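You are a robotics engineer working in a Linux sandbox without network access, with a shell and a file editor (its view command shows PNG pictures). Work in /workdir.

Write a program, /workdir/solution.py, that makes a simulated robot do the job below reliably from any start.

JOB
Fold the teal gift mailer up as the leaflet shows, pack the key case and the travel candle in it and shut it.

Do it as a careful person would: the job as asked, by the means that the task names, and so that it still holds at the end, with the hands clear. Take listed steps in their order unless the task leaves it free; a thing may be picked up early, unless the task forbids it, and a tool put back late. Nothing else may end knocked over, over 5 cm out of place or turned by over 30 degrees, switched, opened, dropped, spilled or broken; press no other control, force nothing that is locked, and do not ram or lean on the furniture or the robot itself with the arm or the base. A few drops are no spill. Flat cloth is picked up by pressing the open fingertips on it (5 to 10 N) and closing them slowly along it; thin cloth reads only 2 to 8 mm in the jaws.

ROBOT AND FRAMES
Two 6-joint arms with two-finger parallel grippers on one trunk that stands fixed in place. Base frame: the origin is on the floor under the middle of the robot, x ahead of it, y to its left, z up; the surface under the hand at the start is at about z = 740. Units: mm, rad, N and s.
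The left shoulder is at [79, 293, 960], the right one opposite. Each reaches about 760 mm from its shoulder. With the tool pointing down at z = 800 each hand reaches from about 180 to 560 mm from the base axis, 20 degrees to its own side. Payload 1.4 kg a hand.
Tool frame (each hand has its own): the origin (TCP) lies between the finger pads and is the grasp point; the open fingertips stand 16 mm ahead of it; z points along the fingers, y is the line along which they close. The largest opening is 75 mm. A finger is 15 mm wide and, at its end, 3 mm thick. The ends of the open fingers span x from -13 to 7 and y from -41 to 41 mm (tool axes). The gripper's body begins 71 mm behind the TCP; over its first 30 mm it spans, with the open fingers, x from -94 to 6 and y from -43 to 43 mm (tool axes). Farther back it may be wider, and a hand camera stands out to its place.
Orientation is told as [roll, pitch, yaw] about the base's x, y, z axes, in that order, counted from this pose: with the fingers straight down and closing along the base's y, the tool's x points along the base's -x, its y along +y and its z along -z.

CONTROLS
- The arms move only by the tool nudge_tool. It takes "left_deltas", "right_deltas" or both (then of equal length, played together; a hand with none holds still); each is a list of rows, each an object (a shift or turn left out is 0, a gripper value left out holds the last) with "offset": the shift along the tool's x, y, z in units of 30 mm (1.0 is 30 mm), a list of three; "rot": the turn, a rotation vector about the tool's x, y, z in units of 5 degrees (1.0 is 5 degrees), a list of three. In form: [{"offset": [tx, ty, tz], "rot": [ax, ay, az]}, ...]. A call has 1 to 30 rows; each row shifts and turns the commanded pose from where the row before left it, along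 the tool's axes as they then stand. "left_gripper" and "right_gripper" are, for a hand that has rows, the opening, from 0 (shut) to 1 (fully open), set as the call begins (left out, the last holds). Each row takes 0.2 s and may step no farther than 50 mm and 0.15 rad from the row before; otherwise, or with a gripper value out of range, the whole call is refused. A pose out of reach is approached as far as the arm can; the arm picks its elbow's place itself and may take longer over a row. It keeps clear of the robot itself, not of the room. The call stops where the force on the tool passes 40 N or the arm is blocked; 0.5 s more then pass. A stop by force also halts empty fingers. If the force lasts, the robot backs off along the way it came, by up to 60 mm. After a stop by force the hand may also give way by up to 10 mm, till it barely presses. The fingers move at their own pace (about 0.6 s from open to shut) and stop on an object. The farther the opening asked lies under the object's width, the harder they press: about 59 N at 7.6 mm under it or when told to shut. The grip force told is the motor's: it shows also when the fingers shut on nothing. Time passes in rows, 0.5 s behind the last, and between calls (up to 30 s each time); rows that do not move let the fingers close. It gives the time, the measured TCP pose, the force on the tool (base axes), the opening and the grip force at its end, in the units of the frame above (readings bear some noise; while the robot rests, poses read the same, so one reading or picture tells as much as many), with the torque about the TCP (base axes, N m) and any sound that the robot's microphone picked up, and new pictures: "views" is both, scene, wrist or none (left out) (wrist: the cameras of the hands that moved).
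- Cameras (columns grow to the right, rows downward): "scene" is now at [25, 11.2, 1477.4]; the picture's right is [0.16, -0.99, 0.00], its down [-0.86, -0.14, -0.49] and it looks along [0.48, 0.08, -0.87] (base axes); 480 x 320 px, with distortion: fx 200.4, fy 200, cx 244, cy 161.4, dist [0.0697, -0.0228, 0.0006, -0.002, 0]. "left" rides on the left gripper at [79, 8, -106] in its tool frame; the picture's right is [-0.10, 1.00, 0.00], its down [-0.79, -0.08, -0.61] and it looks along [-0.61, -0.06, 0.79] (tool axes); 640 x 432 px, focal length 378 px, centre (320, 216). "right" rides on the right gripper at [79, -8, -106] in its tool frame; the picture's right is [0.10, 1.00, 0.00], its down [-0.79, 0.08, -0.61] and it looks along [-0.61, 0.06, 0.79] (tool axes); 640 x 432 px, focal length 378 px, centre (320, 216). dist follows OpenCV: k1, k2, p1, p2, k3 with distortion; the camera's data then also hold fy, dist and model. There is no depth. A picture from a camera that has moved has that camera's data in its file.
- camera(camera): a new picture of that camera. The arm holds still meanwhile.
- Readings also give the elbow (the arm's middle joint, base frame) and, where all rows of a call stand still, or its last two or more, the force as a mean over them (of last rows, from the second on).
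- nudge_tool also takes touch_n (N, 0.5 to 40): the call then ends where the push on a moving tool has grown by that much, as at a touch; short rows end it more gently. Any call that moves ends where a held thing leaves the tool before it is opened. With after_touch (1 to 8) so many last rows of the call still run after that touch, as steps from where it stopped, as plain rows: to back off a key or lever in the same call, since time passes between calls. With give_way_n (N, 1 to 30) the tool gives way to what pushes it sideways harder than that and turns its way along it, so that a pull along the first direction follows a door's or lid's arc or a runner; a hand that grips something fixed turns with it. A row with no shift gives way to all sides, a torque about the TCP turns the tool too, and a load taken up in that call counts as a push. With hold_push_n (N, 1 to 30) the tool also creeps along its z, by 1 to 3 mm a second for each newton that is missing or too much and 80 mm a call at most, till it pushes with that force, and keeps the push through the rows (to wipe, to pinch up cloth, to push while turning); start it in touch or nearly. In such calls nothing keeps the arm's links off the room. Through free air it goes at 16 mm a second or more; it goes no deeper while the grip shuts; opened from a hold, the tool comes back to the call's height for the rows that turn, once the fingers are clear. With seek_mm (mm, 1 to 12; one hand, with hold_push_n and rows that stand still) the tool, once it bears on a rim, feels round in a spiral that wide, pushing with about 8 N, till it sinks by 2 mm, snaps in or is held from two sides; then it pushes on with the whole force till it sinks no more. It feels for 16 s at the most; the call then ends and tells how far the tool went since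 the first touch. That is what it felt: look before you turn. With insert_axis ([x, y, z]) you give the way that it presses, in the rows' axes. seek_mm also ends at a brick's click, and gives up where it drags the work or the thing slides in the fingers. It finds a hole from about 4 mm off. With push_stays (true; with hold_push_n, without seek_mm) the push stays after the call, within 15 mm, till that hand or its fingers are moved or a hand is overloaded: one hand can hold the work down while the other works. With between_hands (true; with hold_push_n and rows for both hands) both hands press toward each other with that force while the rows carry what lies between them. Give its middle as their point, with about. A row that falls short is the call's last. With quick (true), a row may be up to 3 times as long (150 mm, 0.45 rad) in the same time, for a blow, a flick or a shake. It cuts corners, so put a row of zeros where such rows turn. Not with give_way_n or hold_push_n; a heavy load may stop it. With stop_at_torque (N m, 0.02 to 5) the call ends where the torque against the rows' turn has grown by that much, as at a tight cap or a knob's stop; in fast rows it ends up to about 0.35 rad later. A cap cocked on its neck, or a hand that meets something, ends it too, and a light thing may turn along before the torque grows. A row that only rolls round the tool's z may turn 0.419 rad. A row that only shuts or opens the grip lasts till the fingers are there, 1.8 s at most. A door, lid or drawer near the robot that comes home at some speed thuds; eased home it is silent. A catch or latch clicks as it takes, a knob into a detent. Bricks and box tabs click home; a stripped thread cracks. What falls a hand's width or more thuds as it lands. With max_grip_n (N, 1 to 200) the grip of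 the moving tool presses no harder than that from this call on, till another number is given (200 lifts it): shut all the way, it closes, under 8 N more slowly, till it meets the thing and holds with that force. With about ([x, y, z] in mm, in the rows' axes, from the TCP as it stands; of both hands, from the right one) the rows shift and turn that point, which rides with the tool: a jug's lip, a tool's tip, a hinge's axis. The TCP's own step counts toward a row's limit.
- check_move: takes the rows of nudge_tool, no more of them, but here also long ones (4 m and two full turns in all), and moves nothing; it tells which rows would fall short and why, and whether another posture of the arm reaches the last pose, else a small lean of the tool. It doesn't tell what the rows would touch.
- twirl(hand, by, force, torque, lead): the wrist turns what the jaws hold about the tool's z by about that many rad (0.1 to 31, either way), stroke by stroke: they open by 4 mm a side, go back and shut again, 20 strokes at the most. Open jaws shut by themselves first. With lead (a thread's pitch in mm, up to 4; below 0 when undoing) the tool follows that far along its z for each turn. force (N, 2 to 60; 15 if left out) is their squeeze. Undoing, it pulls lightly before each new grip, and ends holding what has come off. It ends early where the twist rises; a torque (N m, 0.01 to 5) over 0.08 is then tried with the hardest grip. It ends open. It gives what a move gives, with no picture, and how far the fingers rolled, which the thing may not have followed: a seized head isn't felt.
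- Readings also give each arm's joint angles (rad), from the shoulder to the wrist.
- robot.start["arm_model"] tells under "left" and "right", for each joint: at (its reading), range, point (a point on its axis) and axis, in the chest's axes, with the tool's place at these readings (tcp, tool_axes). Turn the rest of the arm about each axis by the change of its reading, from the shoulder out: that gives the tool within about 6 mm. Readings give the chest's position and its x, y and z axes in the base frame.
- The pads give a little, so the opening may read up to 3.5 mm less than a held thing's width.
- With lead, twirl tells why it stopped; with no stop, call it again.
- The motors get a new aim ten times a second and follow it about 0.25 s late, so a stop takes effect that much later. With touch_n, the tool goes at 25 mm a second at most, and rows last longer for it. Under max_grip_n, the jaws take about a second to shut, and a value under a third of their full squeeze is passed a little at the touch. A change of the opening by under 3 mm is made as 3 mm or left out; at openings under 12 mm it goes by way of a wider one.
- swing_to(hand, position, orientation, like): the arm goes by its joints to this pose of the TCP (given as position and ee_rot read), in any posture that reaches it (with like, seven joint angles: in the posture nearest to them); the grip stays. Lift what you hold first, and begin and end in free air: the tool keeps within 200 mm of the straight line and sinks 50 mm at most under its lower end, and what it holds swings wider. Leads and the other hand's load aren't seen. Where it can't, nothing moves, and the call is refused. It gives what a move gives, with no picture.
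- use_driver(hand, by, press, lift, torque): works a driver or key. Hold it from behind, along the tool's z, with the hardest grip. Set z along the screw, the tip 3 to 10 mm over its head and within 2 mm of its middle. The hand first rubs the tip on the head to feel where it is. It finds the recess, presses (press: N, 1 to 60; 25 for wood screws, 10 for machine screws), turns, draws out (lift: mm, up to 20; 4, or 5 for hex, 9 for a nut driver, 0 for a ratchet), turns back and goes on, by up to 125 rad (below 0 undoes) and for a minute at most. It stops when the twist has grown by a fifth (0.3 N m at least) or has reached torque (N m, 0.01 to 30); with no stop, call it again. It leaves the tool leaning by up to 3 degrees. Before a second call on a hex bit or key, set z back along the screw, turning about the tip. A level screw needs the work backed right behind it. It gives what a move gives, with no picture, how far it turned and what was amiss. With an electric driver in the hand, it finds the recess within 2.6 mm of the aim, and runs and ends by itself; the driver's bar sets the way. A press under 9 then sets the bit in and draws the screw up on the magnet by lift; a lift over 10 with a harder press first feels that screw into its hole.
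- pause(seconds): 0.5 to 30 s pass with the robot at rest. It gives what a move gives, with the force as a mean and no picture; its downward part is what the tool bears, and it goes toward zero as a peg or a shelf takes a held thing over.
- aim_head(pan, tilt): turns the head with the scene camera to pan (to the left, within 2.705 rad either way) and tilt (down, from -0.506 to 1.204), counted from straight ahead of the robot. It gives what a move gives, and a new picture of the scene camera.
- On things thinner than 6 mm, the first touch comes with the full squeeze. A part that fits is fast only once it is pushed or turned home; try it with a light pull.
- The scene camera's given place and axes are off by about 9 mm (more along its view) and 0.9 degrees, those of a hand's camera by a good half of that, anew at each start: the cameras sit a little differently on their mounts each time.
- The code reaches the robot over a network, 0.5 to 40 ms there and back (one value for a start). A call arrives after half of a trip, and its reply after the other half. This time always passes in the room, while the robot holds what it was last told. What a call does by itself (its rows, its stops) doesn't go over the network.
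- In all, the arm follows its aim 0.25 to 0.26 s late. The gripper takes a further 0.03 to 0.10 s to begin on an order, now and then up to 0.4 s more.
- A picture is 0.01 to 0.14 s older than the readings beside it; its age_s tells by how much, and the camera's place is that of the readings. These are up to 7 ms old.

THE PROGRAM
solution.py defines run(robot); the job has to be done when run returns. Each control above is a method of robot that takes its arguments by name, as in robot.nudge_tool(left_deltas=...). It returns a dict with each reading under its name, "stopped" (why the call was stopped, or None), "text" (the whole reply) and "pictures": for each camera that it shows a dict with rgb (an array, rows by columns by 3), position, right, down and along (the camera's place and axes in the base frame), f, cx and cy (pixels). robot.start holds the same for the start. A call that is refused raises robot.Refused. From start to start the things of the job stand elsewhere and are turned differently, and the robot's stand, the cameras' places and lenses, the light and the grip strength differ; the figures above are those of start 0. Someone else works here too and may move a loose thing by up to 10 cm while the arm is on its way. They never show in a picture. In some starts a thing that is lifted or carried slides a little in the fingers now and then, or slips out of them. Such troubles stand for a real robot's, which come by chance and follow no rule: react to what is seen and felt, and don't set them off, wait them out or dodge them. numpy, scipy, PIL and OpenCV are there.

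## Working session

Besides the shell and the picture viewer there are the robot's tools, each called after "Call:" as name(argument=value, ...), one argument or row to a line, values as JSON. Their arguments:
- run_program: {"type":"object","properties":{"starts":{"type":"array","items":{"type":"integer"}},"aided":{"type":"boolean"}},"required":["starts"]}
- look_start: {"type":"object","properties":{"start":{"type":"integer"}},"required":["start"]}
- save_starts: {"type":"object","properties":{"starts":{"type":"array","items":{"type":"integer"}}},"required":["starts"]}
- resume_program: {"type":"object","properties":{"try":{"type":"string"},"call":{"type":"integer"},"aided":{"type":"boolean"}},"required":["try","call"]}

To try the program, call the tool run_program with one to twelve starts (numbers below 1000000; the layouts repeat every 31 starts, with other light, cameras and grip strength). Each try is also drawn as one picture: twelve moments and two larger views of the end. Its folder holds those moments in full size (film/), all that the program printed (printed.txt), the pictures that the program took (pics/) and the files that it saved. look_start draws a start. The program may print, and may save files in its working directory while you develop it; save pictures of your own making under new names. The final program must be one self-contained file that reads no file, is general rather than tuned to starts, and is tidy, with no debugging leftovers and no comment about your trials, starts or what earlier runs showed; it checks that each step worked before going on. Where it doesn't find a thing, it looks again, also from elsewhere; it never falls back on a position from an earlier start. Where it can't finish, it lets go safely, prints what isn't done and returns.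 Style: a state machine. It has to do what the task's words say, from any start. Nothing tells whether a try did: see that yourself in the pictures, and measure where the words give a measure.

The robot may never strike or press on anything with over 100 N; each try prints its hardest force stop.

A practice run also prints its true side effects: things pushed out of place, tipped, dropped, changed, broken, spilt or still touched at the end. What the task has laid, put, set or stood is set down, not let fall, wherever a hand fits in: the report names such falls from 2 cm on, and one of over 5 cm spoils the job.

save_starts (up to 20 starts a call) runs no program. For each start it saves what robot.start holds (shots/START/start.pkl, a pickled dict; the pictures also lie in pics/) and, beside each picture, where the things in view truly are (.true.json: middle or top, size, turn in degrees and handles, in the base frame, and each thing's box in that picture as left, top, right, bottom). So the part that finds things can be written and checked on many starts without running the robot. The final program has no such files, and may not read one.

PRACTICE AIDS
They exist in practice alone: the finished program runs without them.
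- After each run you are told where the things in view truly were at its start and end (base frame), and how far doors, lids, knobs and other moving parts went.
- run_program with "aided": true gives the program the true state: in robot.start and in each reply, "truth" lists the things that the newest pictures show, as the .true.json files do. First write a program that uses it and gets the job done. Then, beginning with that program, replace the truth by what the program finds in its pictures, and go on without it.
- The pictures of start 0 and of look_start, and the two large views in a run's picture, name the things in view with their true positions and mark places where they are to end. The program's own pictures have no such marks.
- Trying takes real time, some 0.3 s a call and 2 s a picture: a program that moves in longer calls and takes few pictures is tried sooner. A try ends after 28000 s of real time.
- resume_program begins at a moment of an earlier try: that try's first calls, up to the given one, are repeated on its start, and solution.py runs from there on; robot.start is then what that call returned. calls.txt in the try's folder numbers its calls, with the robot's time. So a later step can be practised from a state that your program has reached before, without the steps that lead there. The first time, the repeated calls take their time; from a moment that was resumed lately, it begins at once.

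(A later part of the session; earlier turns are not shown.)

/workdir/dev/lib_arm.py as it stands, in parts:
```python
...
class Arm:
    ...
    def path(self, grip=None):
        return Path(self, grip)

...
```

```bash
cd /workdir; cat dev/lib_job.py dev/dbg.py dev/x.py dev/mk.sh
```

```text
# ---------------------------------------------------------------- the job

OVERFOLD = 135


def crease_moment(angle, length):
    """About what it takes to fold a fresh crease this far, in N mm."""
    return length * np.interp(angle, (0, 20, 40, 90, 135), (0, 1.3, 1.7, 1.2, 0.9))


def tangent(angle, size):
    """A push along a rising fold's way, as (u, w, z)."""
    return (0, *polar(size, angle + 90))


class Job:
    def __init__(self, robot):
        self.body = Body(robot)
        self.left, self.right = self.arms = self.body.arms
        self.play = self.body.play
        self.place = None
        self.angles = dict.fromkeys(CREASES, 0.0)

    # ------------------------------------------------------------ common moves

    def site(self, arm):
        """The arm's frame at the middle of the floor, square to the mailer."""
        return Site(arm, self.place, wrap(self.place[2], 90))

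    def lid_arm(self):
        """The arm on the lid's side while the lid points sideways."""
        return self.left if abs(wrap(self.place[2])) < 90 else self.right

    def other(self, arm):
        return self.right if arm is self.left else self.left

    def press(self, path, u, w, *turned, clear=12, force=20):
        """Adds to the path: comes down on the card from above and holds it."""
        site = self.site(path.arm)
        return path.to(site.goal(u, w, clear, *turned)).to(site.goal(u, w, 3, *turned), step=6).push((0, 0, -force))

    def lift_off(self, arm, height=12):
        return arm.path().push(NO_PUSH).shift((0, 0, height), step=12)

    def over_edge(self, path, u, edge, opening):
        corner = (-6.7, opening / 2)
        site = self.site(path.arm)
        return path.to(site.goal(u, edge + 5, 25, -14, 0, 12, corner)).to(site.goal(u, edge + 5, 5, -14, 0, 12, corner), step=10)

    def get_under(self, arm, u, edge, opening, push):
        """Brings the outer finger under the flat card's edge. One corner of the fingertip pushes on the edge
        and lifts it by friction; the hand then rocks about that corner till the other one is underneath."""
        site, corner = self.site(arm), (-6.7, opening / 2)
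        self.body.settle(arm)
        path = arm.path().to(site.goal(u, edge + 4, 0.5, -14, 0, 12, corner, (0, 0, -2)), step=2)
        path.to(site.goal(u, edge, 0.5, -14, 0, 12, corner, (0, -4, -3)), step=1).push(site.axes @ (0, -push, -3)).wait(2)
        for inward, z, yaw, lean, roll, share in ((0, 10, -14, 0, 12, 1), (0.6, 14, -14, 22, 14, 1), (1.4, 16, 8, 22, 30, 0.7),
                                                  (10, 16, 0, 15, 40, 0.2)):
            path.to(site.goal(u, edge - inward, z, yaw, lean, roll, corner, (0, -push * share, 0)), step=2.5, turn_step=3)
        self.play(path)
        self.trace('under', site.tip(corner))

    # ------------------------------------------------------------ steps

    def raise_front(self):
        holder = self.lid_arm()
        arm = self.other(holder)
        site, u, opening = self.site(arm), -42, 22
        self.play(self.press(holder.path(0), u, 135, 0, 14, 10, force=25), self.over_edge(arm.path(opening), u, 110, opening))
        self.get_under(arm, u, 110, opening, 8)

        def on_wall(angle, push=0.0):
            return site.goal(u, *(polar(46, angle) + (51.5, 1.3)), 0, 15, 42, (0, opening / 2), tangent(angle, push))

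        def sweep(start, end):
            return arm.path().to(*(on_wall(a, crease_moment(a, 170) / 46) for a in np.arange(start, end + 1, 8)), step=9)

        self.play(self.press(self.lift_off(holder, 17), u, -8, 0, 14, 25, clear=20), arm.path().to(on_wall(8), step=3))
        self.trace('held')
        self.play(sweep(14, 78).to(on_wall(55), on_wall(28), step=12))
        self.trace('half')
        self.play(self.press(self.lift_off(holder, 8), u, 33, 0, 14, 25))
        self.play(sweep(38, 142))
        self.angles['front'] = 83
        self.trace('over', site.tip((0, opening / 2)))
        self.body.pause(20)
        self.play(arm.path().to(*(on_wall(a) for a in np.linspace(135, 65, 8)), step=9).shift(site.axes @ (0, 15, 40)))
        self.trace('free')

    def raise_back(self):
        arm = self.lid_arm()
        holder = self.other(arm)
        site, hold, u, opening = self.site(arm), self.site(holder), -30, 40
        self.play(self.lift_off(arm, 30).to(site.goal(u, 262, 30, -14, 0, 12)), holder.path(0).shift((0, 0, 50)))
        self.play(self.press(holder.path().to(hold.goal(u, -6, 100, 0, 14, 5)), u, -6, 0, 14, 5),
                  self.over_edge(arm.path(opening), u, 262.4, opening))
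        self.get_under(arm, u, 262.4, opening, 6)

        def on_lid(angle, push=0.0):
            yaw = np.interp(angle, (80, 140), (0, -25))
            return site.goal(u, *(polar(192, angle) + (51.5, 1.3)), yaw, 10, 45, (0, opening / 2), tangent(angle, push))

        self.play(arm.path().to(on_lid(4), step=4).to(*(on_lid(a, 1.0) for a in np.linspace(8, 70, 12)), step=24)
                  .to(*(on_lid(a) for a in np.linspace(60, 25, 6)), step=30))
        self.trace('up')
        self.play(self.press(self.lift_off(holder, 65).to(hold.goal(-120, 0, 70, -45, 14, 0), hold.goal(-163, 15, 60, -90, 20, -15)), -166, 15, -90, 20, -17))
        self.trace('held')
        self.play(arm.path().to(*(on_lid(a, 1.0) for a in np.linspace(32, 146, 19)), step=24))
        self.angles['back'] = 81
        self.trace('over', site.tip((0, opening / 2)))
        self.body.pause(20)
        self.play(arm.path().to(*(on_lid(a) for a in np.linspace(138, 72, 11)), step=24).shift(site.axes @ (0, 10, 50)))
        self.trace('free')

    def face_front(self):
        """Takes the front wall between the fingers and turns the mailer till that wall faces the robot."""
        arm = self.lid_arm()
        holder, start = self.other(arm), self.place.copy()
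        self.play(self.lift_off(holder, 25).to(self.site(holder).goal(-170, 60, 110, -60, 14, 0), Site(holder).goal(300, 330, 100, -20)))
        site = self.site(arm)
        self.play(arm.path(40).to(site.goal(-50, 60, 245, 0, 35, 45), site.goal(-50, -58, 210, 0, 35, 30), site.goal(-30, -58, 80, 0, 25))
                  .to(site.goal(-30, -57, 28, 0, 25), step=14))
        self.play(arm.path(0).to(site.goal(-30, -51.5, 28, 0, 25), step=1.5).wait(4), max_grip_n=20)
        self.trace('pinched', arm.width)
        end = vec(*FRONT_ON, start[2] + wrap(-90 - start[2]))
        self.play(arm.path().to(*(Site(arm, p, site.heading + p[2] - start[2]).goal(-30, -51.5, 30, 0, 25)
                                  for p in np.linspace(start, end, 19)[1:]), step=15))
        self.place = end
        self.play(arm.path(40).wait(2).shift((0, 0, 70), step=18), max_grip_n=200)
        self.trace('turned')

    def hold_floor(self, holder):
        site = self.site(holder)
        return self.press(holder.path(0).to(site.goal(-8, 24, 85, 0, 24, 10)), -8, 24, 0, 24, 10, force=14)

    def ear_point(self, wall, angle, radius=38.0, height=10.0, off=4.0):
        """A point off the outer face of the ear at this angle, as (u, w, z)."""
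        s = 1 if wall == 'back' else -1
        along, across = polar(1, self.angles[wall]), polar(1, self.angles[wall] + 90)
        out, inward = polar(radius, angle) + polar(off, angle - 90)
        u, z = (51.5, 1.3) + along * height + across * inward
        return s * u, 85 + out, z

    def fold_ears(self, arm):
        site = self.site(arm)
        for wall, stages in (('front', ((-18, 30, 30), (0, 30, 30), (45, 25, 30), (90, 20, 35), (OVERFOLD + 5, 18, 38))),
                             ('back', ((-18, 10, 45), (0, 10, 45), (45, 25, 45), (90, 35, 38), (OVERFOLD + 5, 37, 35)))):
            stages = np.array(stages, float)

            def on_ear(angle, push=0.0):
                lean, roll = (np.interp(angle, stages[:, 0], column) for column in stages[:, 1:].T)
                point = vec(*self.ear_point(wall, angle))
                return site.goal(*point, 0, lean, roll, push=push * unit(self.ear_point(wall, angle + 1) - point))

            start = on_ear(-18)
            self.play(arm.path(0).to((start[0] + site.axes @ (0, 45, 45), *start[1:])).to(start, step=16))
            self.play(arm.path().to(*(on_ear(a, crease_moment(a, 53) / 38) for a in np.linspace(-9, OVERFOLD + 5, 16)), step=9))
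            self.trace(wall + ' ear over', site.tip())
            self.body.pause(5)
            self.angles[wall + ' ear', -arm.side] = 84
            self.play(arm.path().to(*(on_ear(a) for a in np.linspace(OVERFOLD - 5, 50, 7)), step=12).shift(site.axes @ (0, 40, 20)))
            self.trace('free')

    def hold_ears(self, holder):
        """Presses on the top edges of two folded ears, which draws the front and back wall upright."""
        site = self.site(holder)
        self.play(self.lift_off(holder, 80))
        self.play(holder.path(34).to(site.goal(-6, 90, 85, -90, 33, -10), site.goal(-4, 88, 64, -90, 33, -10)))
        self.body.settle(holder)
        self.play(holder.path().to(site.goal(-4, 88, 48, -90, 33, -10), step=4).push((0, 0, -18)))
        self.angles.update(front=91, back=91)
        self.trace('ears held', site.tip())

    def raise_side(self, arm):
        site, u, opening = self.site(arm), -26, 60
        self.play(self.over_edge(arm.path(opening), u, 210.4, opening))
        self.get_under(arm, u, 210.4, opening, 6)

        def on_flap(angle, finger, push=0.0, radius=106):
            return site.goal(u, *(polar(radius, angle) + (88.2, 1.3)), 0, 25, 38, (0, finger), tangent(angle, push))

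        outer, inner = opening / 2, -opening / 2 - 2.5
        self.play(arm.path().to(on_flap(6, outer), step=4).to(*(on_flap(a, outer, 1.2) for a in np.linspace(12, 84, 10)), step=18))
        self.trace('upright')
        self.play(arm.path().to(*(on_flap(a, outer) for a in np.linspace(72, 32, 5)), step=24).shift(site.axes @ (0, 10, 25)))
        self.angles['outer', -arm.side] = 43
        self.trace('let go')
        self.hold_ears(self.other(arm))
        self.play(arm.path().to(on_flap(45, inner, 0, 145), on_flap(25, inner, 0, 135)).to(on_flap(30, inner), step=15))
        self.angles['outer', -arm.side] = 90
        self.play(arm.path().to(*(on_flap(a, inner, 1.2) for a in np.linspace(38, 90, 7)), step=16))
        self.trace('upright')
        for angles in (np.linspace(100, 135, 5), np.linspace(145, 180, 5)):
            self.play(arm.path().to(*(site.goal(-11, *(polar(np.interp(a, (90, 180), (46, 38)), a) + (83, 61)), 0, 30,
                                                np.interp(a, (90, 180), (38, 0)), (0, -opening / 2 - 1), tangent(a, 3.5)) for a in angles), step=8))
            self.trace('rolled', site.tip((0, -opening / 2)))
        self.play(arm.path().to(site.goal(-11, 105, 48, 0, 30, 0, (0, opening / 2), (0, 0, -3)), step=5))
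        self.trace('down', site.tip((0, -opening / 2)))
        for opening, z in ((48, 40), (44, 30), (33, 24), (21, 22)):
            self.play(arm.path(opening).to(site.goal(-11, 92, z, 0, 30, 0, (0, opening / 2), (0, 0, -2)), step=3))
            self.trace('closing', site.tip((0, -opening / 2)), arm.width)
        self.play(arm.path(0).to(site.goal(-11, 85, 22, 0, 30, 0), step=1.5).wait(3), max_grip_n=25)
        self.trace('squeezed', site.tip(), arm.width)


FRONT_ON = (420, 0)


# ---------------------------------------------------------------- development only
import pickle, os, copy
np.set_printoptions(precision=1, suppress=True, linewidth=170)
LOG = []; PICS = []; TRUTH = {}
NAMES = {'front wall': 'front', 'back wall': 'back', 'lid': 'lid', 'tuck flap': 'tuck'}
for _w, _s in (('left', -1), ('right', 1)):
    NAMES.update({f'{_w} {a}': (b, _s) for a, b in (('outer wall', 'outer'), ('wall top', 'top'), ('inner wall', 'inner'), ('front ear', 'front ear'), ('back ear', 'back ear'), ('lid wing', 'wing'))})
def short(c): return c[:2] if isinstance(c, str) else ''.join(w[0] for w in c[0].split()) + 'LR'[c[1] > 0]
DUMMY = {h + k: v for h in SIDE for k, v in (('_position', (330, 300 * SIDE[h], 900)), ('_ee_rot', (0, 0, 0)), ('_width', 0), ('_contact_force', (0, 0, 0)))}
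class Spy:
    def __init__(s, robot):
        s.r = robot; s.start = dict(DUMMY, **robot.start); s.Refused = robot.Refused; s.n = 0; s.body = s.job = None; s.time = 0; s.eat(robot.start)
    def eat(s, r):
        s.time = r.get('time', s.time)
        for t in r.get('truth') or []: TRUTH[t['name'].replace('teal gift mailer', '').strip()] = dict(t, n=s.n)
        for l in r.get('text', '').split('\n'):
            if s.n and ('sound' in l or 'heard' in l or 'click' in l or 'thud' in l): print('   SOUND', s.n + OFFSET[0], l[:150])
    def __getattr__(s, name):
        def call(**kw):
            r = getattr(s.r, name)(**kw); s.n += 1; s.eat(r)
            e = dict(n=s.n + OFFSET[0], name=name, reply={k: v for k, v in r.items() if k != 'pictures'})
            if s.body: e['arms'] = {a.name: dict(sent=a.sent, goal=a.goal, way=a.way.copy(), lead=a.lead.copy(), err=a.err.copy(), mount=a.mount, q=a.q, width=a.width) for a in s.body.arms}
            if s.job: e['job'] = copy.deepcopy({k: v for k, v in s.job.__dict__.items() if k not in ('body', 'left', 'right', 'arms', 'play', 'spy') and not callable(v)})
            e['kw'] = kw; LOG.append(e)
            for c, p in (r.get('pictures') or {}).items(): PICS.append(dict(p, cam=c, log=len(LOG) - 1, n=s.n))
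            return r
        return call
def true_angles(since=-1): return {c: TRUTH[n]['now'] for n, c in NAMES.items() if n in TRUTH and TRUTH[n]['n'] > since}
def true_place(n):
    t = TRUTH['']; P = [(0, 0)]; Q = [t['centre'][:2]]
    for name, c in NAMES.items():
        if name in TRUTH and TRUTH[name]['n'] == t['n'] and PANELS[c][0] == 'floor': P.append(PANELS[c][1][:2]); Q.append(TRUTH[name]['pivot'][:2])
    P, Q = np.array(P, float), np.array(Q, float)
    return least_squares(lambda x: np.r_[(P @ rot_z(x[2])[:2, :2].T + x[:2] - Q).ravel(), x[2] - t['yaw']], vec(*t['centre'][:2], t['yaw'])).x
def dump(): pickle.dump((LOG, PICS), open('log.pkl', 'wb'))
OFFSET = [0]
class Dev(Job):
    quiet = False
    def __init__(s, robot):
        s.spy = Spy(robot); Job.__init__(s, s.spy); s.spy.body = s.body; s.spy.job = s; s.bias = np.zeros(3)
    def trace(s, label, *more):
        if s.quiet: return
        a = true_angles(s.spy.n - 1); t = TRUTH.get('', {})
        print(f'{s.spy.n + OFFSET[0]} {s.spy.time:.0f}s', label, *more, ' '.join(f'{short(c)}={v:.0f}' for c, v in a.items() if abs(v) > 1.6), '|', *((true_place(0), t['tilt'] or '') if t.get('n') == s.spy.n else ()))
    def locate(s, *a, **k):
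        s.body.look(); s.place = true_place(0) + s.bias; s.angles.update(true_angles(s.spy.n - 1))
    def checkpoint(s, name): print('CHECKPOINT', name, 'call', s.spy.n + OFFSET[0])
    def restore(s, run, call):
        log = pickle.load(open(f'/workdir/runs/{run}/log.pkl', 'rb'))[0]; e = [e for e in log if e['n'] == call][0]; OFFSET[0] = call
        s.__dict__.update(e.get('job', {}))
        for a in s.arms:
            a.__dict__.update(e['arms'][a.name]); a.q_goal = a.joints_for(a.goal)
            a.update([x for x in log if x['n'] <= call and 'left_position' in x['reply']][-1]['reply'])
    def quick_cal(s):
        body = s.body
        body.play(*(a.path().to(Site(a).goal(330, 440, 140)) for a in body.arms))
        guess, _ = search_blank(body.look(), (430, -30), 260, np.arange(-180, 180, 5)); place = guess
        for a in body.arms: a.mount = fit_mount(a.name, [body.look(a)])
        S = []
        for a in body.arms:
            for k, (dx, dy, z, yaw, lean, roll) in enumerate([(-20, 70, 130, 50, 5, 0), (20, 20, 70, 20, 15, 20), (0, 30, 60, 90, 0, -10), (-10, -20, 90, 70, 25, 10), (-50, 60, 50, 0, 0, -10), (0, 30, 80, 100, 15, 15)]):
                body.play(a.path().to(Site(a, place).goal(dx - 20, dy, z, -yaw, lean, roll)))
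                v = body.look(a)
                pl = search_blank(v, place, 40, place[2] + np.arange(-12, 13, 2))[0] if k == 0 else place
                r = camera_over_blank(v, pl)
                if r: S.append((v, r)); place, res = calibrate(S, place, guess)
                else: print('no fit', a.name, k)
            body.play(a.path().to(Site(a).goal(330, 300, 140)))
        body.look(); s.place = place; s.bias = place - true_place(0); s.bias[2] = wrap(s.bias[2]); print('place', place, 'bias', s.bias, 'res', res.std(0))
def run(robot):
    job = Dev(robot)
    try: experiment(job)
    except Failure as e: print('FAIL', e)
    finally: dump()
def experiment(j):
    j.restore('047_start29', 65)
    j.play(j.left.path().to(j.site(j.left).goal(-70, 170, 110, 0, 20, 20)))
    j.play(j.hold_floor(j.right)); j.body.look()
    j.fold_ears(j.left)
    j.play(j.lift_off(j.right, 80).shift((0, -110, 0)), j.left.path().shift((0, 0, 70)))
    j.play(j.hold_floor(j.left)); j.body.look()
    j.fold_ears(j.right); j.locate(); j.checkpoint('ears')
    j.raise_side(j.right); j.checkpoint('squeezed'); arm = j.right; site = j.site(arm)
    j.body.look(j.right); j.body.look(j.left)
    j.play(arm.path().push((0, 0, -10)).wait(3)); j.trace('pressed', site.tip(), arm.width)
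    j.play(arm.path(0).wait(5), max_grip_n=60); j.trace('squeezed', site.tip(), arm.width)
    j.body.look(j.right)
    j.play(arm.path().push(NO_PUSH))
    j.play(j.right.path(30).wait(5), max_grip_n=200); j.trace('released'); j.body.look(j.right); j.locate()
#!/bin/bash
# mk.sh exp.py : library + debug + experiment -> solution.py
cd /workdir; cat dev/lib_geom.py dev/lib_see.py $(ls dev/lib_fit.py 2>/dev/null) dev/lib_arm.py $(ls dev/lib_job.py 2>/dev/null) dev/dbg.py $1 > solution.py; python3 -m py_compile solution.py
```

```bash
cd /workdir; cat dev/lib_see.py dev/dry.py dev/show.py dev/zoom.py; ls dev/old runs | tr '\n' ' '; nproc; free -g | head -2
```

```text
# ---------------------------------------------------------------- pictures

class View:
    """A picture with its camera. Hand cameras are placed by the arm's calibration."""

    def __init__(self, picture, arm=None):
        self.rgb = picture['rgb']
        self.f = vec(picture['f'], picture.get('fy', picture['f']))
        self.centre = vec(picture['cx'], picture['cy'])
        self.dist = np.array(picture.get('dist', np.zeros(5)), float)
        self.arm = arm
        self.pos = np.array(picture['position'], float)
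        self.axes = np.stack([picture['right'], picture['down'], picture['along']], 1)
        if arm:
            self.q, self.way, self.width = arm.q.copy(), arm.way.copy(), arm.width
            self.pos, self.axes = arm.camera_pose(self.q, self.way)
        image = self.rgb.astype(np.float32)
        bright = image.reshape(-1, 3)[::7]
        bright = bright[bright[:, 0] >= np.percentile(bright[:, 0], 93)].mean(0)
        self.image = image / bright
        self.grey = self.image.mean(-1)
        self.teal = (self.image[..., 1] + self.image[..., 2]) / 2 - self.image[..., 0]
        self.hue = self.teal / (self.grey + 0.03)

    def project(self, points, pos=None, axes=None):
        local = (points - (self.pos if pos is None else pos)) @ (self.axes if axes is None else axes)
        uv = local[..., :2] / np.maximum(local[..., 2:], 5.0)
        if self.dist.any():
            r2 = np.minimum((uv ** 2).sum(-1, keepdims=True), 3.5)
            uv = uv * (1 + r2 * (self.dist[0] + r2 * self.dist[1]))
        return uv * self.f + self.centre

    def sample(self, layer, uv):
        return map_coordinates(layer, [uv[..., 1], uv[..., 0]], order=1, cval=np.nan)

    def top_view(self, layer, grid):
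        """The layer as it lies on a grid of points in the room; NaN outside the picture."""
        uv = self.project(grid).astype(np.float32)
        return cv2.remap(layer, uv[..., 0], uv[..., 1], cv2.INTER_LINEAR, borderValue=(np.nan,) * 3)


def plane_grid(centre, half, step, z):
    line = np.arange(-half, half + 0.1, step)
    x, y = np.meshgrid(centre[0] + line, centre[1] + line)
    return np.stack([x, y, np.full_like(x, z)], -1)


def image_normals(view, points, tangents, pos, axes):
    uv = view.project(points, pos, axes)
    t = unit(view.project(points + 0.1 * tangents, pos, axes) - uv)
    return uv, np.c_[-t[:, 1], t[:, 0]]


def find_steps(view, layer, uv, normals, radius):
    """Along each normal: where the layer rises most, by how much, and the point's offsets."""
    s = np.arange(-radius - 2, radius + 2.1, 0.5)
    values = view.sample(layer, uv[:, None] + normals[:, None] * s[:, None])
    rise = np.nan_to_num(values[:, 4:] - values[:, :-4])
    k = rise.argmax(1)
    inside = (k > 0) & (k < rise.shape[1] - 1)
    k, i = np.clip(k, 1, rise.shape[1] - 2), np.arange(len(k))
    a, b, c = rise[i, k - 1], rise[i, k], rise[i, k + 1]
    offset = s[k + 2] + 0.25 * np.clip((c - a) / (2 * b - a - c + 1e-9), -1, 1)
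    return uv + normals * offset[:, None], b * inside


def robust_step(residual, size, scale, spread, so_far):
    """One damped Gauss-Newton step; gives the step, the information matrix and the residuals."""
    r = residual(np.zeros(size))
    J = np.stack([(residual(0.01 * e) - r) / 0.01 for e in np.eye(size)], 1)
    step = np.zeros(size)
    for _ in range(4):
        w = 1 / (scale ** 2 + (r + J @ step) ** 2)
        info = (J.T * w) @ J
        step = np.linalg.solve(info + np.diag(spread ** -2.0), -(J.T * w) @ r - so_far / spread ** 2)
    return step, info, r + J @ step


def fit_mount(hand, views):
    """Where the camera sits on the hand, from the fingers' outline. None if they don't show clearly."""
    nominal = vec(79.47, 7.72 * SIDE[hand], -105.76)
    x, spread = np.zeros(6), vec(4, 4, 4, 0.5, 0.5, 0.5)

    def mount(x):
        return nominal + x[:3], turn(x[3:]) @ MOUNT_AXES[hand]

    for radius in (45, 35, 25, 15, 8, 4, 3, 3):
        found = []
        for view in views:
            points, tangents = [], []
            for s in (1, -1):
                edge = (FINGER_EDGE + (0, view.width / 2, 0)) * (1, s, 1)
                for a, b, n in zip(edge[:-1], edge[1:], (0, 14, 10, 2, 6, 14)):
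                    points += [a + (b - a) * (k + 1) / (n + 1) for k in range(n)]
                    tangents += [s * unit(b - a)] * n
            points = np.array(points)
            uv, normals = image_normals(view, points, np.array(tangents), *mount(x))
            at, rise = find_steps(view, view.image[..., 1], uv, normals, radius)
            good = (rise > 0.1) & (view.sample(view.image[..., 1], at - 2 * normals) < 0.42)
            found.append((view, points[good], normals[good], at[good]))
        step, _, r = robust_step(lambda d: np.concatenate(
            [((v.project(p, *mount(x + d)) - at) * n).sum(1) for v, p, n, at in found]), 6, radius / 4, spread, x)
        x = x + step
    return mount(x) if (np.abs(r) < 1).sum() > 55 * len(views) else None


def blank_mask(step, half, yaw):
    mask = np.zeros((2 * half + 1,) * 2, np.uint8)
    for _, _, _, outline in PANELS.values():
        cv2.fillPoly(mask, [np.round((outline @ rot_z(yaw)[:2, :2].T / step + half) * 8).astype(np.int32)], 1, shift=3)
    return mask


def search_blank(view, centre, within, yaws, step=4.0):
    """The flat blank's (x, y, yaw) near centre that fits the picture best, and the share of it in view."""
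    half = int(290 / step)
    grid = plane_grid(centre, half * step + step * np.ceil(within / step), step, TABLE + CARD)
    hue, grey = view.top_view(view.hue, grid), view.top_view(view.grey, grid)
    teal = hue > 0.4
    vote = teal.astype(np.float32) - ((hue < 0.2) & (grey > 0.55))
    best = None
    for yaw in yaws:
        mask = blank_mask(step, half, yaw)
        rim = cv2.dilate(mask, np.ones((7, 7), np.uint8)) - mask
        _, score, _, (i, j) = cv2.minMaxLoc(cv2.matchTemplate(vote, mask.astype(np.float32) - rim, cv2.TM_CCORR))
        if best is None or score > best[0]:
            seen = (teal[j:j + len(mask), i:i + len(mask)] * mask).sum() / mask.sum()
            best = (score, vec(*grid[j + half, i + half, :2], yaw), seen)
    return best[1], best[2]


def blank_rim():
    """Points on the flat blank's rim that have open table beside them, with the rim's direction."""
    mask, points, tangents = blank_mask(0.5, 600, 0), [], []
    for _, _, _, outline in PANELS.values():
        for a, b in zip(outline, np.roll(outline, -1, 0)):
            length, t = np.linalg.norm(b - a), unit(b - a)
            for d in np.arange(1.5, length - 1.4, 2.5):
                beside = np.round((a + t * d + np.outer((1.5, 5), (t[1], -t[0]))) * 2 + 600).astype(int)
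                if not mask[beside[:, 1], beside[:, 0]].any() and not (abs(a[0]) > 210 and abs(a[1] + t[1] * d) < 12):
                    points.append((*(a + t * d), CARD))
                    tangents.append((*t, 0))
    return np.array(points), np.array(tangents)


RIM = blank_rim()


def camera_over_blank(view, place, radii=(24, 16, 10, 6, 4, 3, 3)):
    """The camera's pose in the flat blank's frame and its information matrix, or None."""
    origin, axes = box_frame(place)
    pos, R = axes.T @ (view.pos - origin), axes.T @ view.axes
    x, spread = np.zeros(6), vec(25, 25, 15, 5, 5, 5)
    level = np.percentile(view.teal[view.hue > 0.4], 60) if (view.hue > 0.4).sum() > 500 else 1.0
    for radius in radii:
        uv, normals = image_normals(view, *RIM, pos + x[:3], turn(x[3:]) @ R)
        at, rise = find_steps(view, -view.teal, uv, normals, radius)
        good = (rise > 0.35 * level) & (view.sample(view.hue, at - 3 * normals) > 0.35) \
            & (view.sample(view.grey, at + 5 * normals) > 0.45)
        if good.sum() < 40:
            return None
        step, info, r = robust_step(lambda d: ((view.project(RIM[0][good], pos + (x + d)[:3], turn((x + d)[3:]) @ R)
                                                - at[good]) * normals[good]).sum(1), 6, radius / 4, spread, x)
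        x = x + step
    if (np.abs(r) < 1).sum() < max(50, 0.7 * len(r)):
        return None
    return pos + x[:3], turn(x[3:]) @ R, info
# offline dry run: perfect arms, prints reach margins and clearances for each play()
import sys,pickle
src=''.join(open('/workdir/dev/'+f).read() for f in ('lib_geom.py','lib_see.py','lib_fit.py','lib_arm.py','lib_job.py') if __import__('os').path.exists('/workdir/dev/'+f))
exec(src)
from scipy.spatial import ConvexHull
np.set_printoptions(precision=1,suppress=True,linewidth=170)
def short(c): return c[:2] if isinstance(c, str) else ''.join(w[0] for w in c[0].split()) + 'LR'[c[1] > 0]
PTS={}
for n,(pa,at,ax,ol) in PANELS.items():
    g=np.stack(np.meshgrid(np.arange(ol[:,0].min(),ol[:,0].max(),6),np.arange(ol[:,1].min(),ol[:,1].max(),6)),-1).reshape(-1,2)
    g=[p for p in g if cv2.pointPolygonTest(ol.astype('f4'),tuple(map(float,p)),False)>0]
    for a,b in zip(ol,np.roll(ol,-1,0)): g+=list(np.linspace(a,b,int(np.linalg.norm(b-a)/2.5)+2))
    PTS[n]=np.c_[np.array(g),np.full(len(g),1.3)]
HC={}
def hulls(w):
    w=round(w)
    if w not in HC:
        H=hand_hulls(w);pts=[]
        for h in H:
            c=ConvexHull(h)
            for s in c.simplices:
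                for a,b in((0,1),(1,2),(0,2)):pts+=list(np.linspace(h[s[a]],h[s[b]],6))
        HC[w]=[ConvexHull(h).equations for h in H],np.unique(np.round(pts),axis=0)
    return HC[w]
PART=['tip','fing','tip','fing','rail','body','wrist','cam']
def gap(goal,w,pts):
    l=(pts-goal[0])@goal[1];d=[(l@e[:,:3].T+e[:,3]).max(1).min() for e in hulls(w)[0]];k=int(np.argmin(d));return d[k],PART[k]
def world_pts(place,angles):
    o,A=box_frame(place);return {n:(PTS[n]@R.T+t)@A.T+o for n,(R,t) in panel_frames(angles).items()}
class Fake:
    def __init__(s):
        s.start=pickle.load(open('/workdir/shots/3/start.pkl','rb'))
class Dry(Job):
    verbose=True
    def __init__(s,place,**angles):
        Job.__init__(s,Fake());s.place=vec(*place);s.play=s.body.play=s.fake_play;s.body.settle=lambda*a,**k:None;s.t=0;s.body.pause=s.fake_pause;s.body.look=lambda*a:None
        for a in s.arms:a.goal=Site(a).goal(330,300,140);a.q=a.joints_for(a.goal)
    def fake_pause(s,t):s.t+=t
    def trace(s,label,*m):
        if s.verbose:print('--',label,round(s.t))
    def locate(s,*a,**k):pass
    def fake_play(s,*paths,**o):
        n=max(1,*(len(p.goals) for p in paths));s.t+=0.2*n+0.5*np.ceil(n/30);W=world_pts(s.place,s.angles);out=[]
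        for p in paths:
            p.wait(n-len(p.goals))
            if p.grip is not None:p.arm.width=max(p.grip,0)
        G={a:[a.goal]*n for a in s.arms};G.update({p.arm:p.goals for p in paths})
        for p in paths:
            a=p.arm;Q=np.array([a.joints_for(g) for g in p.goals]);m=np.minimum(Q-JOINT_LOW,JOINT_HIGH-Q);k,j=np.unravel_index(m.argmin(),m.shape)
            t=f'{a.name[0].upper()}'
            if m.min()<0.15:t+=f' JOINT{j+1} {m.min():.2f}@{k}'
            C=[arm_chain(a.name,q+a.jacobian(q)@g[2]/JOINT_STIFFNESS)[-1] for q,g in zip(Q,p.goals)]
            for nm,at,top in (('WRISTX',(-44,0,-166.3),975),('CAMX',(79,0,-106),900)):
                wx=min([999]+[x[0] for x in (c[0]+c[1]@at for c in C) if x[2]<top])
                if wx<220:t+=f' {nm} {wx:.0f}'
            low=min(((hulls(a.width)[1][hulls(a.width)[1][:,2]<-20]@g[1].T+g[0])[:,2].min()-TABLE) for g in p.goals)
            if low<22:t+=f' low {low:.0f}'
            for name,pts in W.items():
                if np.ptp(pts[:,2])<3 and pts[:,2].max()<TABLE+4:continue
                d=[gap(g,a.width,pts) for g in p.goals];k=int(np.argmin([x[0] for x in d]))
                if d[k][0]<9:t+=f' {short(name)}:{d[k][1]} {d[k][0]-1.3:.0f}@{k}'
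            out.append(t)
        d=[min(gap(l,s.left.width,hulls(s.right.width)[1]@r[1].T+r[0])[0],gap(r,s.right.width,hulls(s.left.width)[1]@l[1].T+l[0])[0]) for l,r in zip(G[s.left],G[s.right])]
        wr=min(np.linalg.norm((l[0]-44*l[1][:,0]-166.3*l[1][:,2])-(r[0]-44*r[1][:,0]-166.3*r[1][:,2])) for l,r in zip(G[s.left],G[s.right]))
        if min(d)<70 or wr<170:out.append(f'HANDS {min(d):.0f}@{np.argmin(d)} wr {wr:.0f}')
        for p in paths:p.arm.goal=p.end;p.arm.q=p.arm.q_goal=p.arm.joints_for(p.end)
        if s.verbose:print(f'   n={n}',' | '.join(out))
import sys,glob,cv2,numpy as np,os
# usage: show.py RUN idx,idx.. [cols] [scale]   (indices into pics taken after the start; 'all')
run=sorted(glob.glob(f'runs/{sys.argv[1]}*'))[-1] if sys.argv[1]!='last' else sorted(glob.glob('runs/*'),key=lambda s:int(os.path.basename(s).split('_')[0]))[-1]
fs=sorted([f for f in glob.glob(run+'/pics/*.png') if not os.path.basename(f).startswith('000')],key=lambda f:(int(os.path.basename(f).split('_')[0]),f))
a=sys.argv[2]
idx=range(len(fs)) if a=='all' else (range(len(fs))[slice(*[int(x) if x else None for x in a.split(':')])] if ':' in a else [int(i) for i in a.split(',')])
cols=int(sys.argv[3]) if len(sys.argv)>3 else 2;sc=float(sys.argv[4]) if len(sys.argv)>4 else 1
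W,H=int(640*sc),int(432*sc);ims=[]
for i in idx:
    im=cv2.imread(fs[i])
    if 'scene' in fs[i]: pass
    im=cv2.resize(im,(W,H),interpolation=cv2.INTER_AREA if sc<1 and 'scene' not in fs[i] else cv2.INTER_CUBIC)
    im=(255*(im/255.)**0.75).astype('uint8')
    cv2.putText(im,f'{i}:'+os.path.basename(fs[i])[:-4],(3,14),0,0.5,(0,0,255),1);ims.append(im)
while len(ims)%cols:ims.append(np.zeros((H,W,3),'uint8'))
cv2.imwrite('v/a.png',np.vstack([np.hstack(ims[i:i+cols]) for i in range(0,len(ims),cols)]));print(run,len(fs))
import sys,glob,cv2,numpy as np,os
# zoom.py RUN idx,.. x0 y0 w h scale cols
run=sorted(glob.glob(f'runs/{sys.argv[1]}*'))[-1] if sys.argv[1]!='last' else sorted(glob.glob('runs/*'),key=lambda s:int(os.path.basename(s).split('_')[0]))[-1]
fs=sorted([f for f in glob.glob(run+'/pics/*.png') if not os.path.basename(f).startswith('000')],key=lambda f:(int(os.path.basename(f).split('_')[0]),f))
x,y,w,h,sc,cols=map(int,sys.argv[3:9]);ims=[]
for i in map(int,sys.argv[2].split(',')):
    im=cv2.resize(cv2.imread(fs[i])[y:y+h,x:x+w],None,fx=sc,fy=sc,interpolation=cv2.INTER_CUBIC);im=(255*(im/255.)**0.7).astype('uint8')
    cv2.putText(im,f'{i}',(3,14),0,0.5,(0,0,255),1);ims.append(im)
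while len(ims)%cols:ims.append(ims[0]*0)
cv2.imwrite('v/a.png',np.vstack([np.hstack(ims[i:i+cols]) for i in range(0,len(ims),cols)]))
dev/old: ba.py base0.py cal1.py cal2.py coll.py coll2.py core.py e1.py e10.py e11.py e12.py e2.py e3.py e4.py e5.py e6.py e7.py e8.py e9.py fing.py flatfit.py kin.py lib_arm_v1.py stiff.py t1.py  runs: 002_start1 004_start7 005_start7 006_start11 007_start1 007_start11 007_start29 007_start3 008_start11 009_start3 010_start3 011_start3 012_start3 013_start3 014_start3 015_start3 016_start3 017_start3 018_start3 019_start3 020_start3 021_start3 022_start3 023_start3 024_start3 025_start3 026_start3 027_start3 028_start3 029_start3 030_start3 031_start3 032_start3 033_start3 034_start29 035_start29 036_start29 037_start29 038_start29 039_start29 040_start29 041_start29 042_start29 043_start29 044_start29 045_start29 046_start29 047_start29 048_start29 049_start29 050_start29 2
               total        used        free      shared  buff/cache   available
Mem:               3           0           3           0           0           3
```

```bash
cd /workdir; cat runs/050*/printed.txt | tail -40; ls runs/050*/ runs/050*/pics runs/050*/film
```

```text
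70 186s front ear over [-25.2  59.7  16.5] fr=81 ba=76 feL=144 | [416.6   1.2 -89.8] 
72 194s free fr=81 ba=76 feL=84 | [416.6   1.2 -89.8] 
74 200s back ear over [28.5 59.3 18.7] fr=81 ba=71 feL=85 beL=144 | [416.6   1.2 -89.8] 
76 208s free fr=79 ba=71 feL=67 beL=84 | [416.6   1.2 -89.8] 
81 220s front ear over [-25.8  59.7  14.3] fr=80 ba=71 beL=84 feR=144 | [416.6   1.2 -89.8] 
83 228s free fr=79 ba=71 beL=84 feR=84 | [416.8   1.2 -90. ] 
85 234s back ear over [26.4 60.1 16.5] fr=79 ba=73 beL=84 feR=92 beR=134 | [416.8   1.2 -90. ] 
87 242s free fr=77 ba=73 beL=84 feR=76 beR=78 | [416.8   1.2 -90. ] 
CHECKPOINT ears call 88
94 256s under [-24.1 202.6  14.2] fr=77 ba=73 beL=84 oR=7 tR=4 iR=4 feR=76 beR=78 | [416.8   1.2 -90. ] 
95 259s upright fr=77 ba=73 beL=84 oR=81 tR=8 iR=7 feR=87 beR=86 | [416.8   1.2 -90. ] 
96 260s let go fr=77 ba=73 beL=84 oR=37 feR=84 beR=78 | [416.8   1.2 -90. ] 
FAIL stopped: stopped in row 8 (left hand): the force on the tool passed its limit at 40 N (the readings are from after the stop); the commanded pose is now the measured one []
runs/050_start29/:
calls.txt
film
film.png
log.pkl
pics
printed.txt
solution.py

runs/050_start29/film:
00_173s.png
01_173s.png
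02_181s.png
03_192s.png
04_206s.png
05_215s.png
06_226s.png
07_240s.png
08_242s.png
09_256s.png
10_271s.png
11_271s.png

runs/050_start29/pics:
089_scene.json
089_scene.png
092_scene.json
092_scene.png
105_scene.json
105_scene.png
116_scene.json
116_scene.png
```

View /workdir/runs/050_start29/film.png

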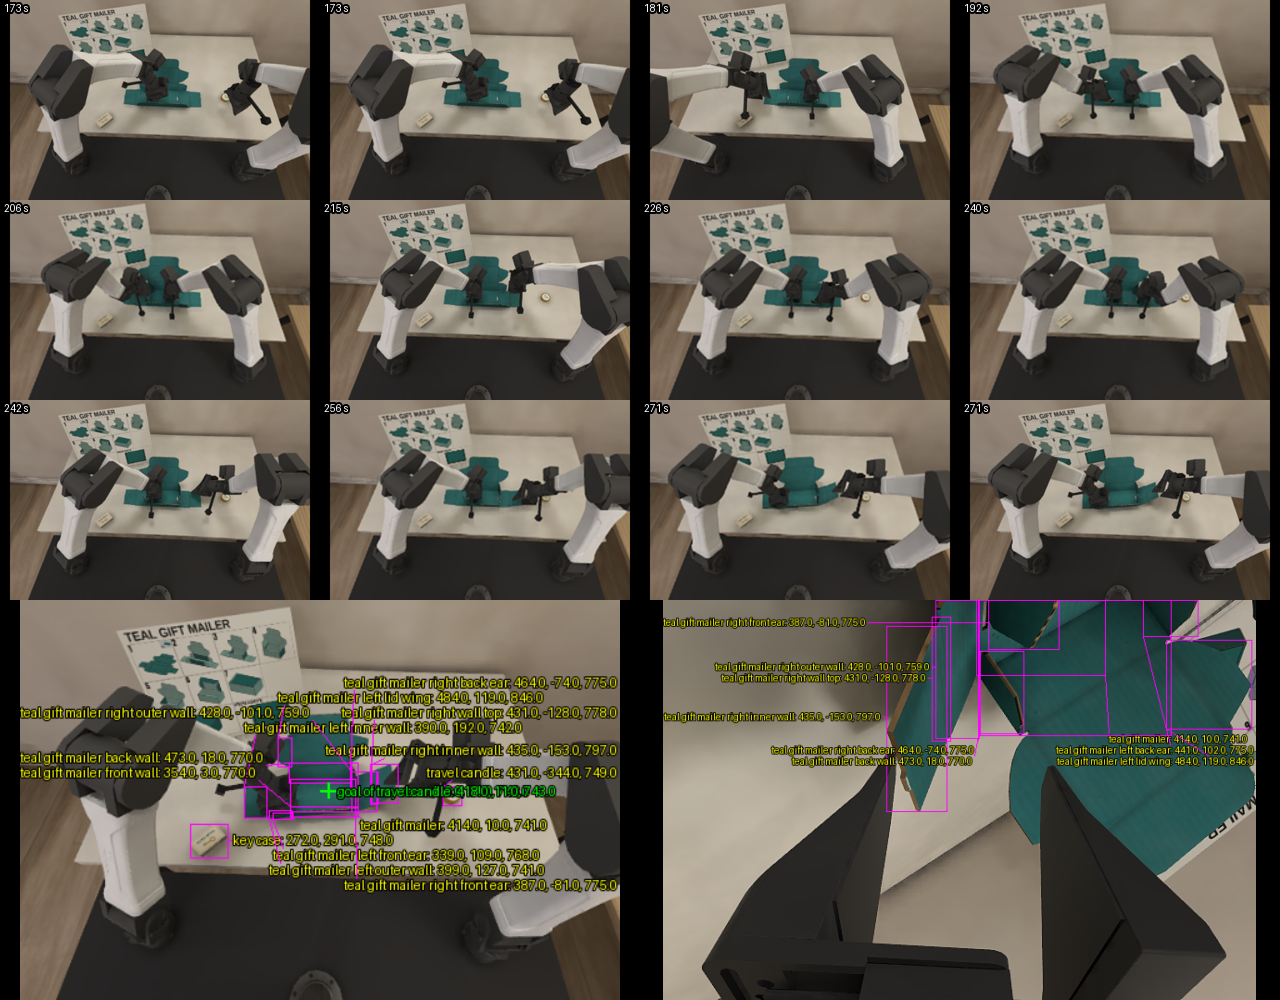

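```bash
cd /workdir; ls v start0 start0/pics; python3 - <<'E'
import json
t=json.load(open('/workdir/shots/0/pics/000_scene.true.json')) if __import__('os').path.exists('/workdir/shots/0/pics/000_scene.true.json') else None
import glob
print(glob.glob('/workdir/shots/0/**',recursive=True))
s=json.dumps(t);print(s[:5000])
E
```

```text
start0:
pics

start0/pics:
000_left.json
000_left.png
000_right.json
000_right.png
000_scene.json
000_scene.png

v:
a.png
b.png
cal.pkl
coll_s.pkl
mounts.pkl
sheet0.png
sheet1.png
['/workdir/shots/0/', '/workdir/shots/0/start.pkl', '/workdir/shots/0/pics', '/workdir/shots/0/pics/000_scene.png', '/workdir/shots/0/pics/000_left.json', '/workdir/shots/0/pics/000_left.png', '/workdir/shots/0/pics/000_scene.json', '/workdir/shots/0/pics/000_scene.true.json', '/workdir/shots/0/pics/000_right.true.json', '/workdir/shots/0/pics/000_right.png', '/workdir/shots/0/pics/000_left.true.json', '/workdir/shots/0/pics/000_right.json']
{"time_s": 0.0, "things": [{"name": "teal gift mailer", "centre": [477.0, 52.0, 741.0], "size": [176.0, 103.0, 3.0], "yaw": 150.0, "tilt": 0, "foot_top_z": [740.0, 743.0], "box": [230, 135, 272, 176]}, {"name": "key case", "centre": [432.0, 386.0, 748.0], "size": [75.0, 45.0, 17.0], "yaw": -79.0, "tilt": 0, "foot_top_z": [740.0, 757.0], "box": [163, 146, 183, 157]}, {"name": "teal gift mailer inside", "top": [475.0, 48.0, 743.0], "size": [132.0, 76.0], "yaw": 150.0}, {"name": "travel candle", "centre": [519.0, -294.0, 749.0], "size": [49.0, 49.0, 18.0], "yaw": 9.0, "tilt": 0, "foot_top_z": [740.0, 758.0], "box": [326, 150, 340, 161]}, {"name": "teal gift mailer right wall top", "centre": [346.0, 127.0, 741.0], "moves": "turns", "axis": [0.5, 0.87, 0.0], "pivot": [349.0, 125.0, 741.0], "now": -0.0, "shut_open": [90.0, 0.0], "box":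 [220, 172, 238, 186]}, {"name": "teal gift mailer right inner wall", "centre": [318.0, 142.0, 741.0], "handles": [[300.0, 153.0, 741.0]], "moves": "turns", "axis": [0.5, 0.87, 0.0], "pivot": [343.0, 128.0, 741.0], "now": -0.0, "shut_open": [90.0, 0.0], "box": [210, 173, 238, 197]}, {"name": "teal gift mailer right front ear", "centre": [423.0, 174.0, 741.0], "handles": [[407.0, 179.0, 741.0]], "moves": "turns", "axis": [0.5, 0.87, 0.0], "pivot": [444.0, 165.0, 741.0], "now": -0.0, "shut_open": [90.0, 0.0], "box": [215, 154, 229, 168]}, {"name": "teal gift mailer right outer wall", "centre": [375.0, 110.0, 741.0], "moves": "turns", "axis": [0.5, 0.87, 0.0], "pivot": [401.0, 96.0, 741.0], "now": -0.0, "shut_open": [90.0, 0.0], "box": [220, 161, 248, 186]}, {"name": "teal gift mailer right back ear", "centre": [345.0, 36.0, 741.0], "handles": [[332.0, 48.0, 741.0]], "moves": "turns", "axis": [0.5, 0.87, 0.0], "pivot": [363.0, 23.0, 741.0], "now": 0.0, "shut_open": [90.0, 0.0], "box": [242, 176, 260, 189]}, {"name": "teal gift mailer front wall", "centre": [517.0, 122.0, 741.0], "moves": "turns", "axis": [0.87, -0.5, 0.0], "pivot": [503.0, 97.0, 741.0], "now": 0.0, "shut_open": [90.0, 0.0], "box": [220, 130, 253, 161]}, {"name": "teal gift mailer back wall", "centre": [437.0, -19.0, 741.0], "moves": "turns", "axis": [-0.87, 0.5, 0.0], "pivot": [452.0, 7.0, 741.0], "now": -0.0, "shut_open": [90.0, 0.0], "box": [249, 148, 283, 183]}, {"name": "teal gift mailer right lid wing", "centre": [312.0, -39.0, 741.0], "handles": [[289.0, -38.0, 741.0]], "moves": "turns", "axis": [0.5, 0.87, 0.0], "pivot": [332.0, -48.0, 741.0], "now": 0.0, "shut_open": [90.0, 0.0], "box": [261, 182, 280, 202]}, {"name": "teal gift mailer lid", "centre": [398.0, -88.0, 741.0], "moves": "turns", "axis":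 [-0.87, 0.5, 0.0], "pivot": [423.0, -44.0, 741.0], "now": -0.0, "shut_open": [90.0, 0.0], "box": [261, 156, 302, 196]}, {"name": "teal gift mailer left front ear", "centre": [610.0, 68.0, 741.0], "handles": [[623.0, 56.0, 741.0]], "moves": "turns", "axis": [-0.5, -0.87, 0.0], "pivot": [591.0, 81.0, 741.0], "now": -0.0, "shut_open": [90.0, 0.0], "box": [244, 125, 259, 136]}, {"name": "teal gift mailer left outer wall", "centre": [580.0, -7.0, 741.0], "moves": "turns", "axis": [-0.5, -0.87, 0.0], "pivot": [554.0, 8.0, 741.0], "now": -0.0, "shut_open": [90.0, 0.0], "box": [254, 128, 280, 147]}, {"name": "teal gift mailer left back ear", "centre": [531.0, -70.0, 741.0], "handles": [[548.0, -76.0, 741.0]], "moves": "turns", "axis": [-0.5, -0.87, 0.0], "pivot": [511.0, -61.0, 741.0], "now": 0.0, "shut_open": [90.0, 0.0], "box": [273, 142, 286, 154]}]}
```

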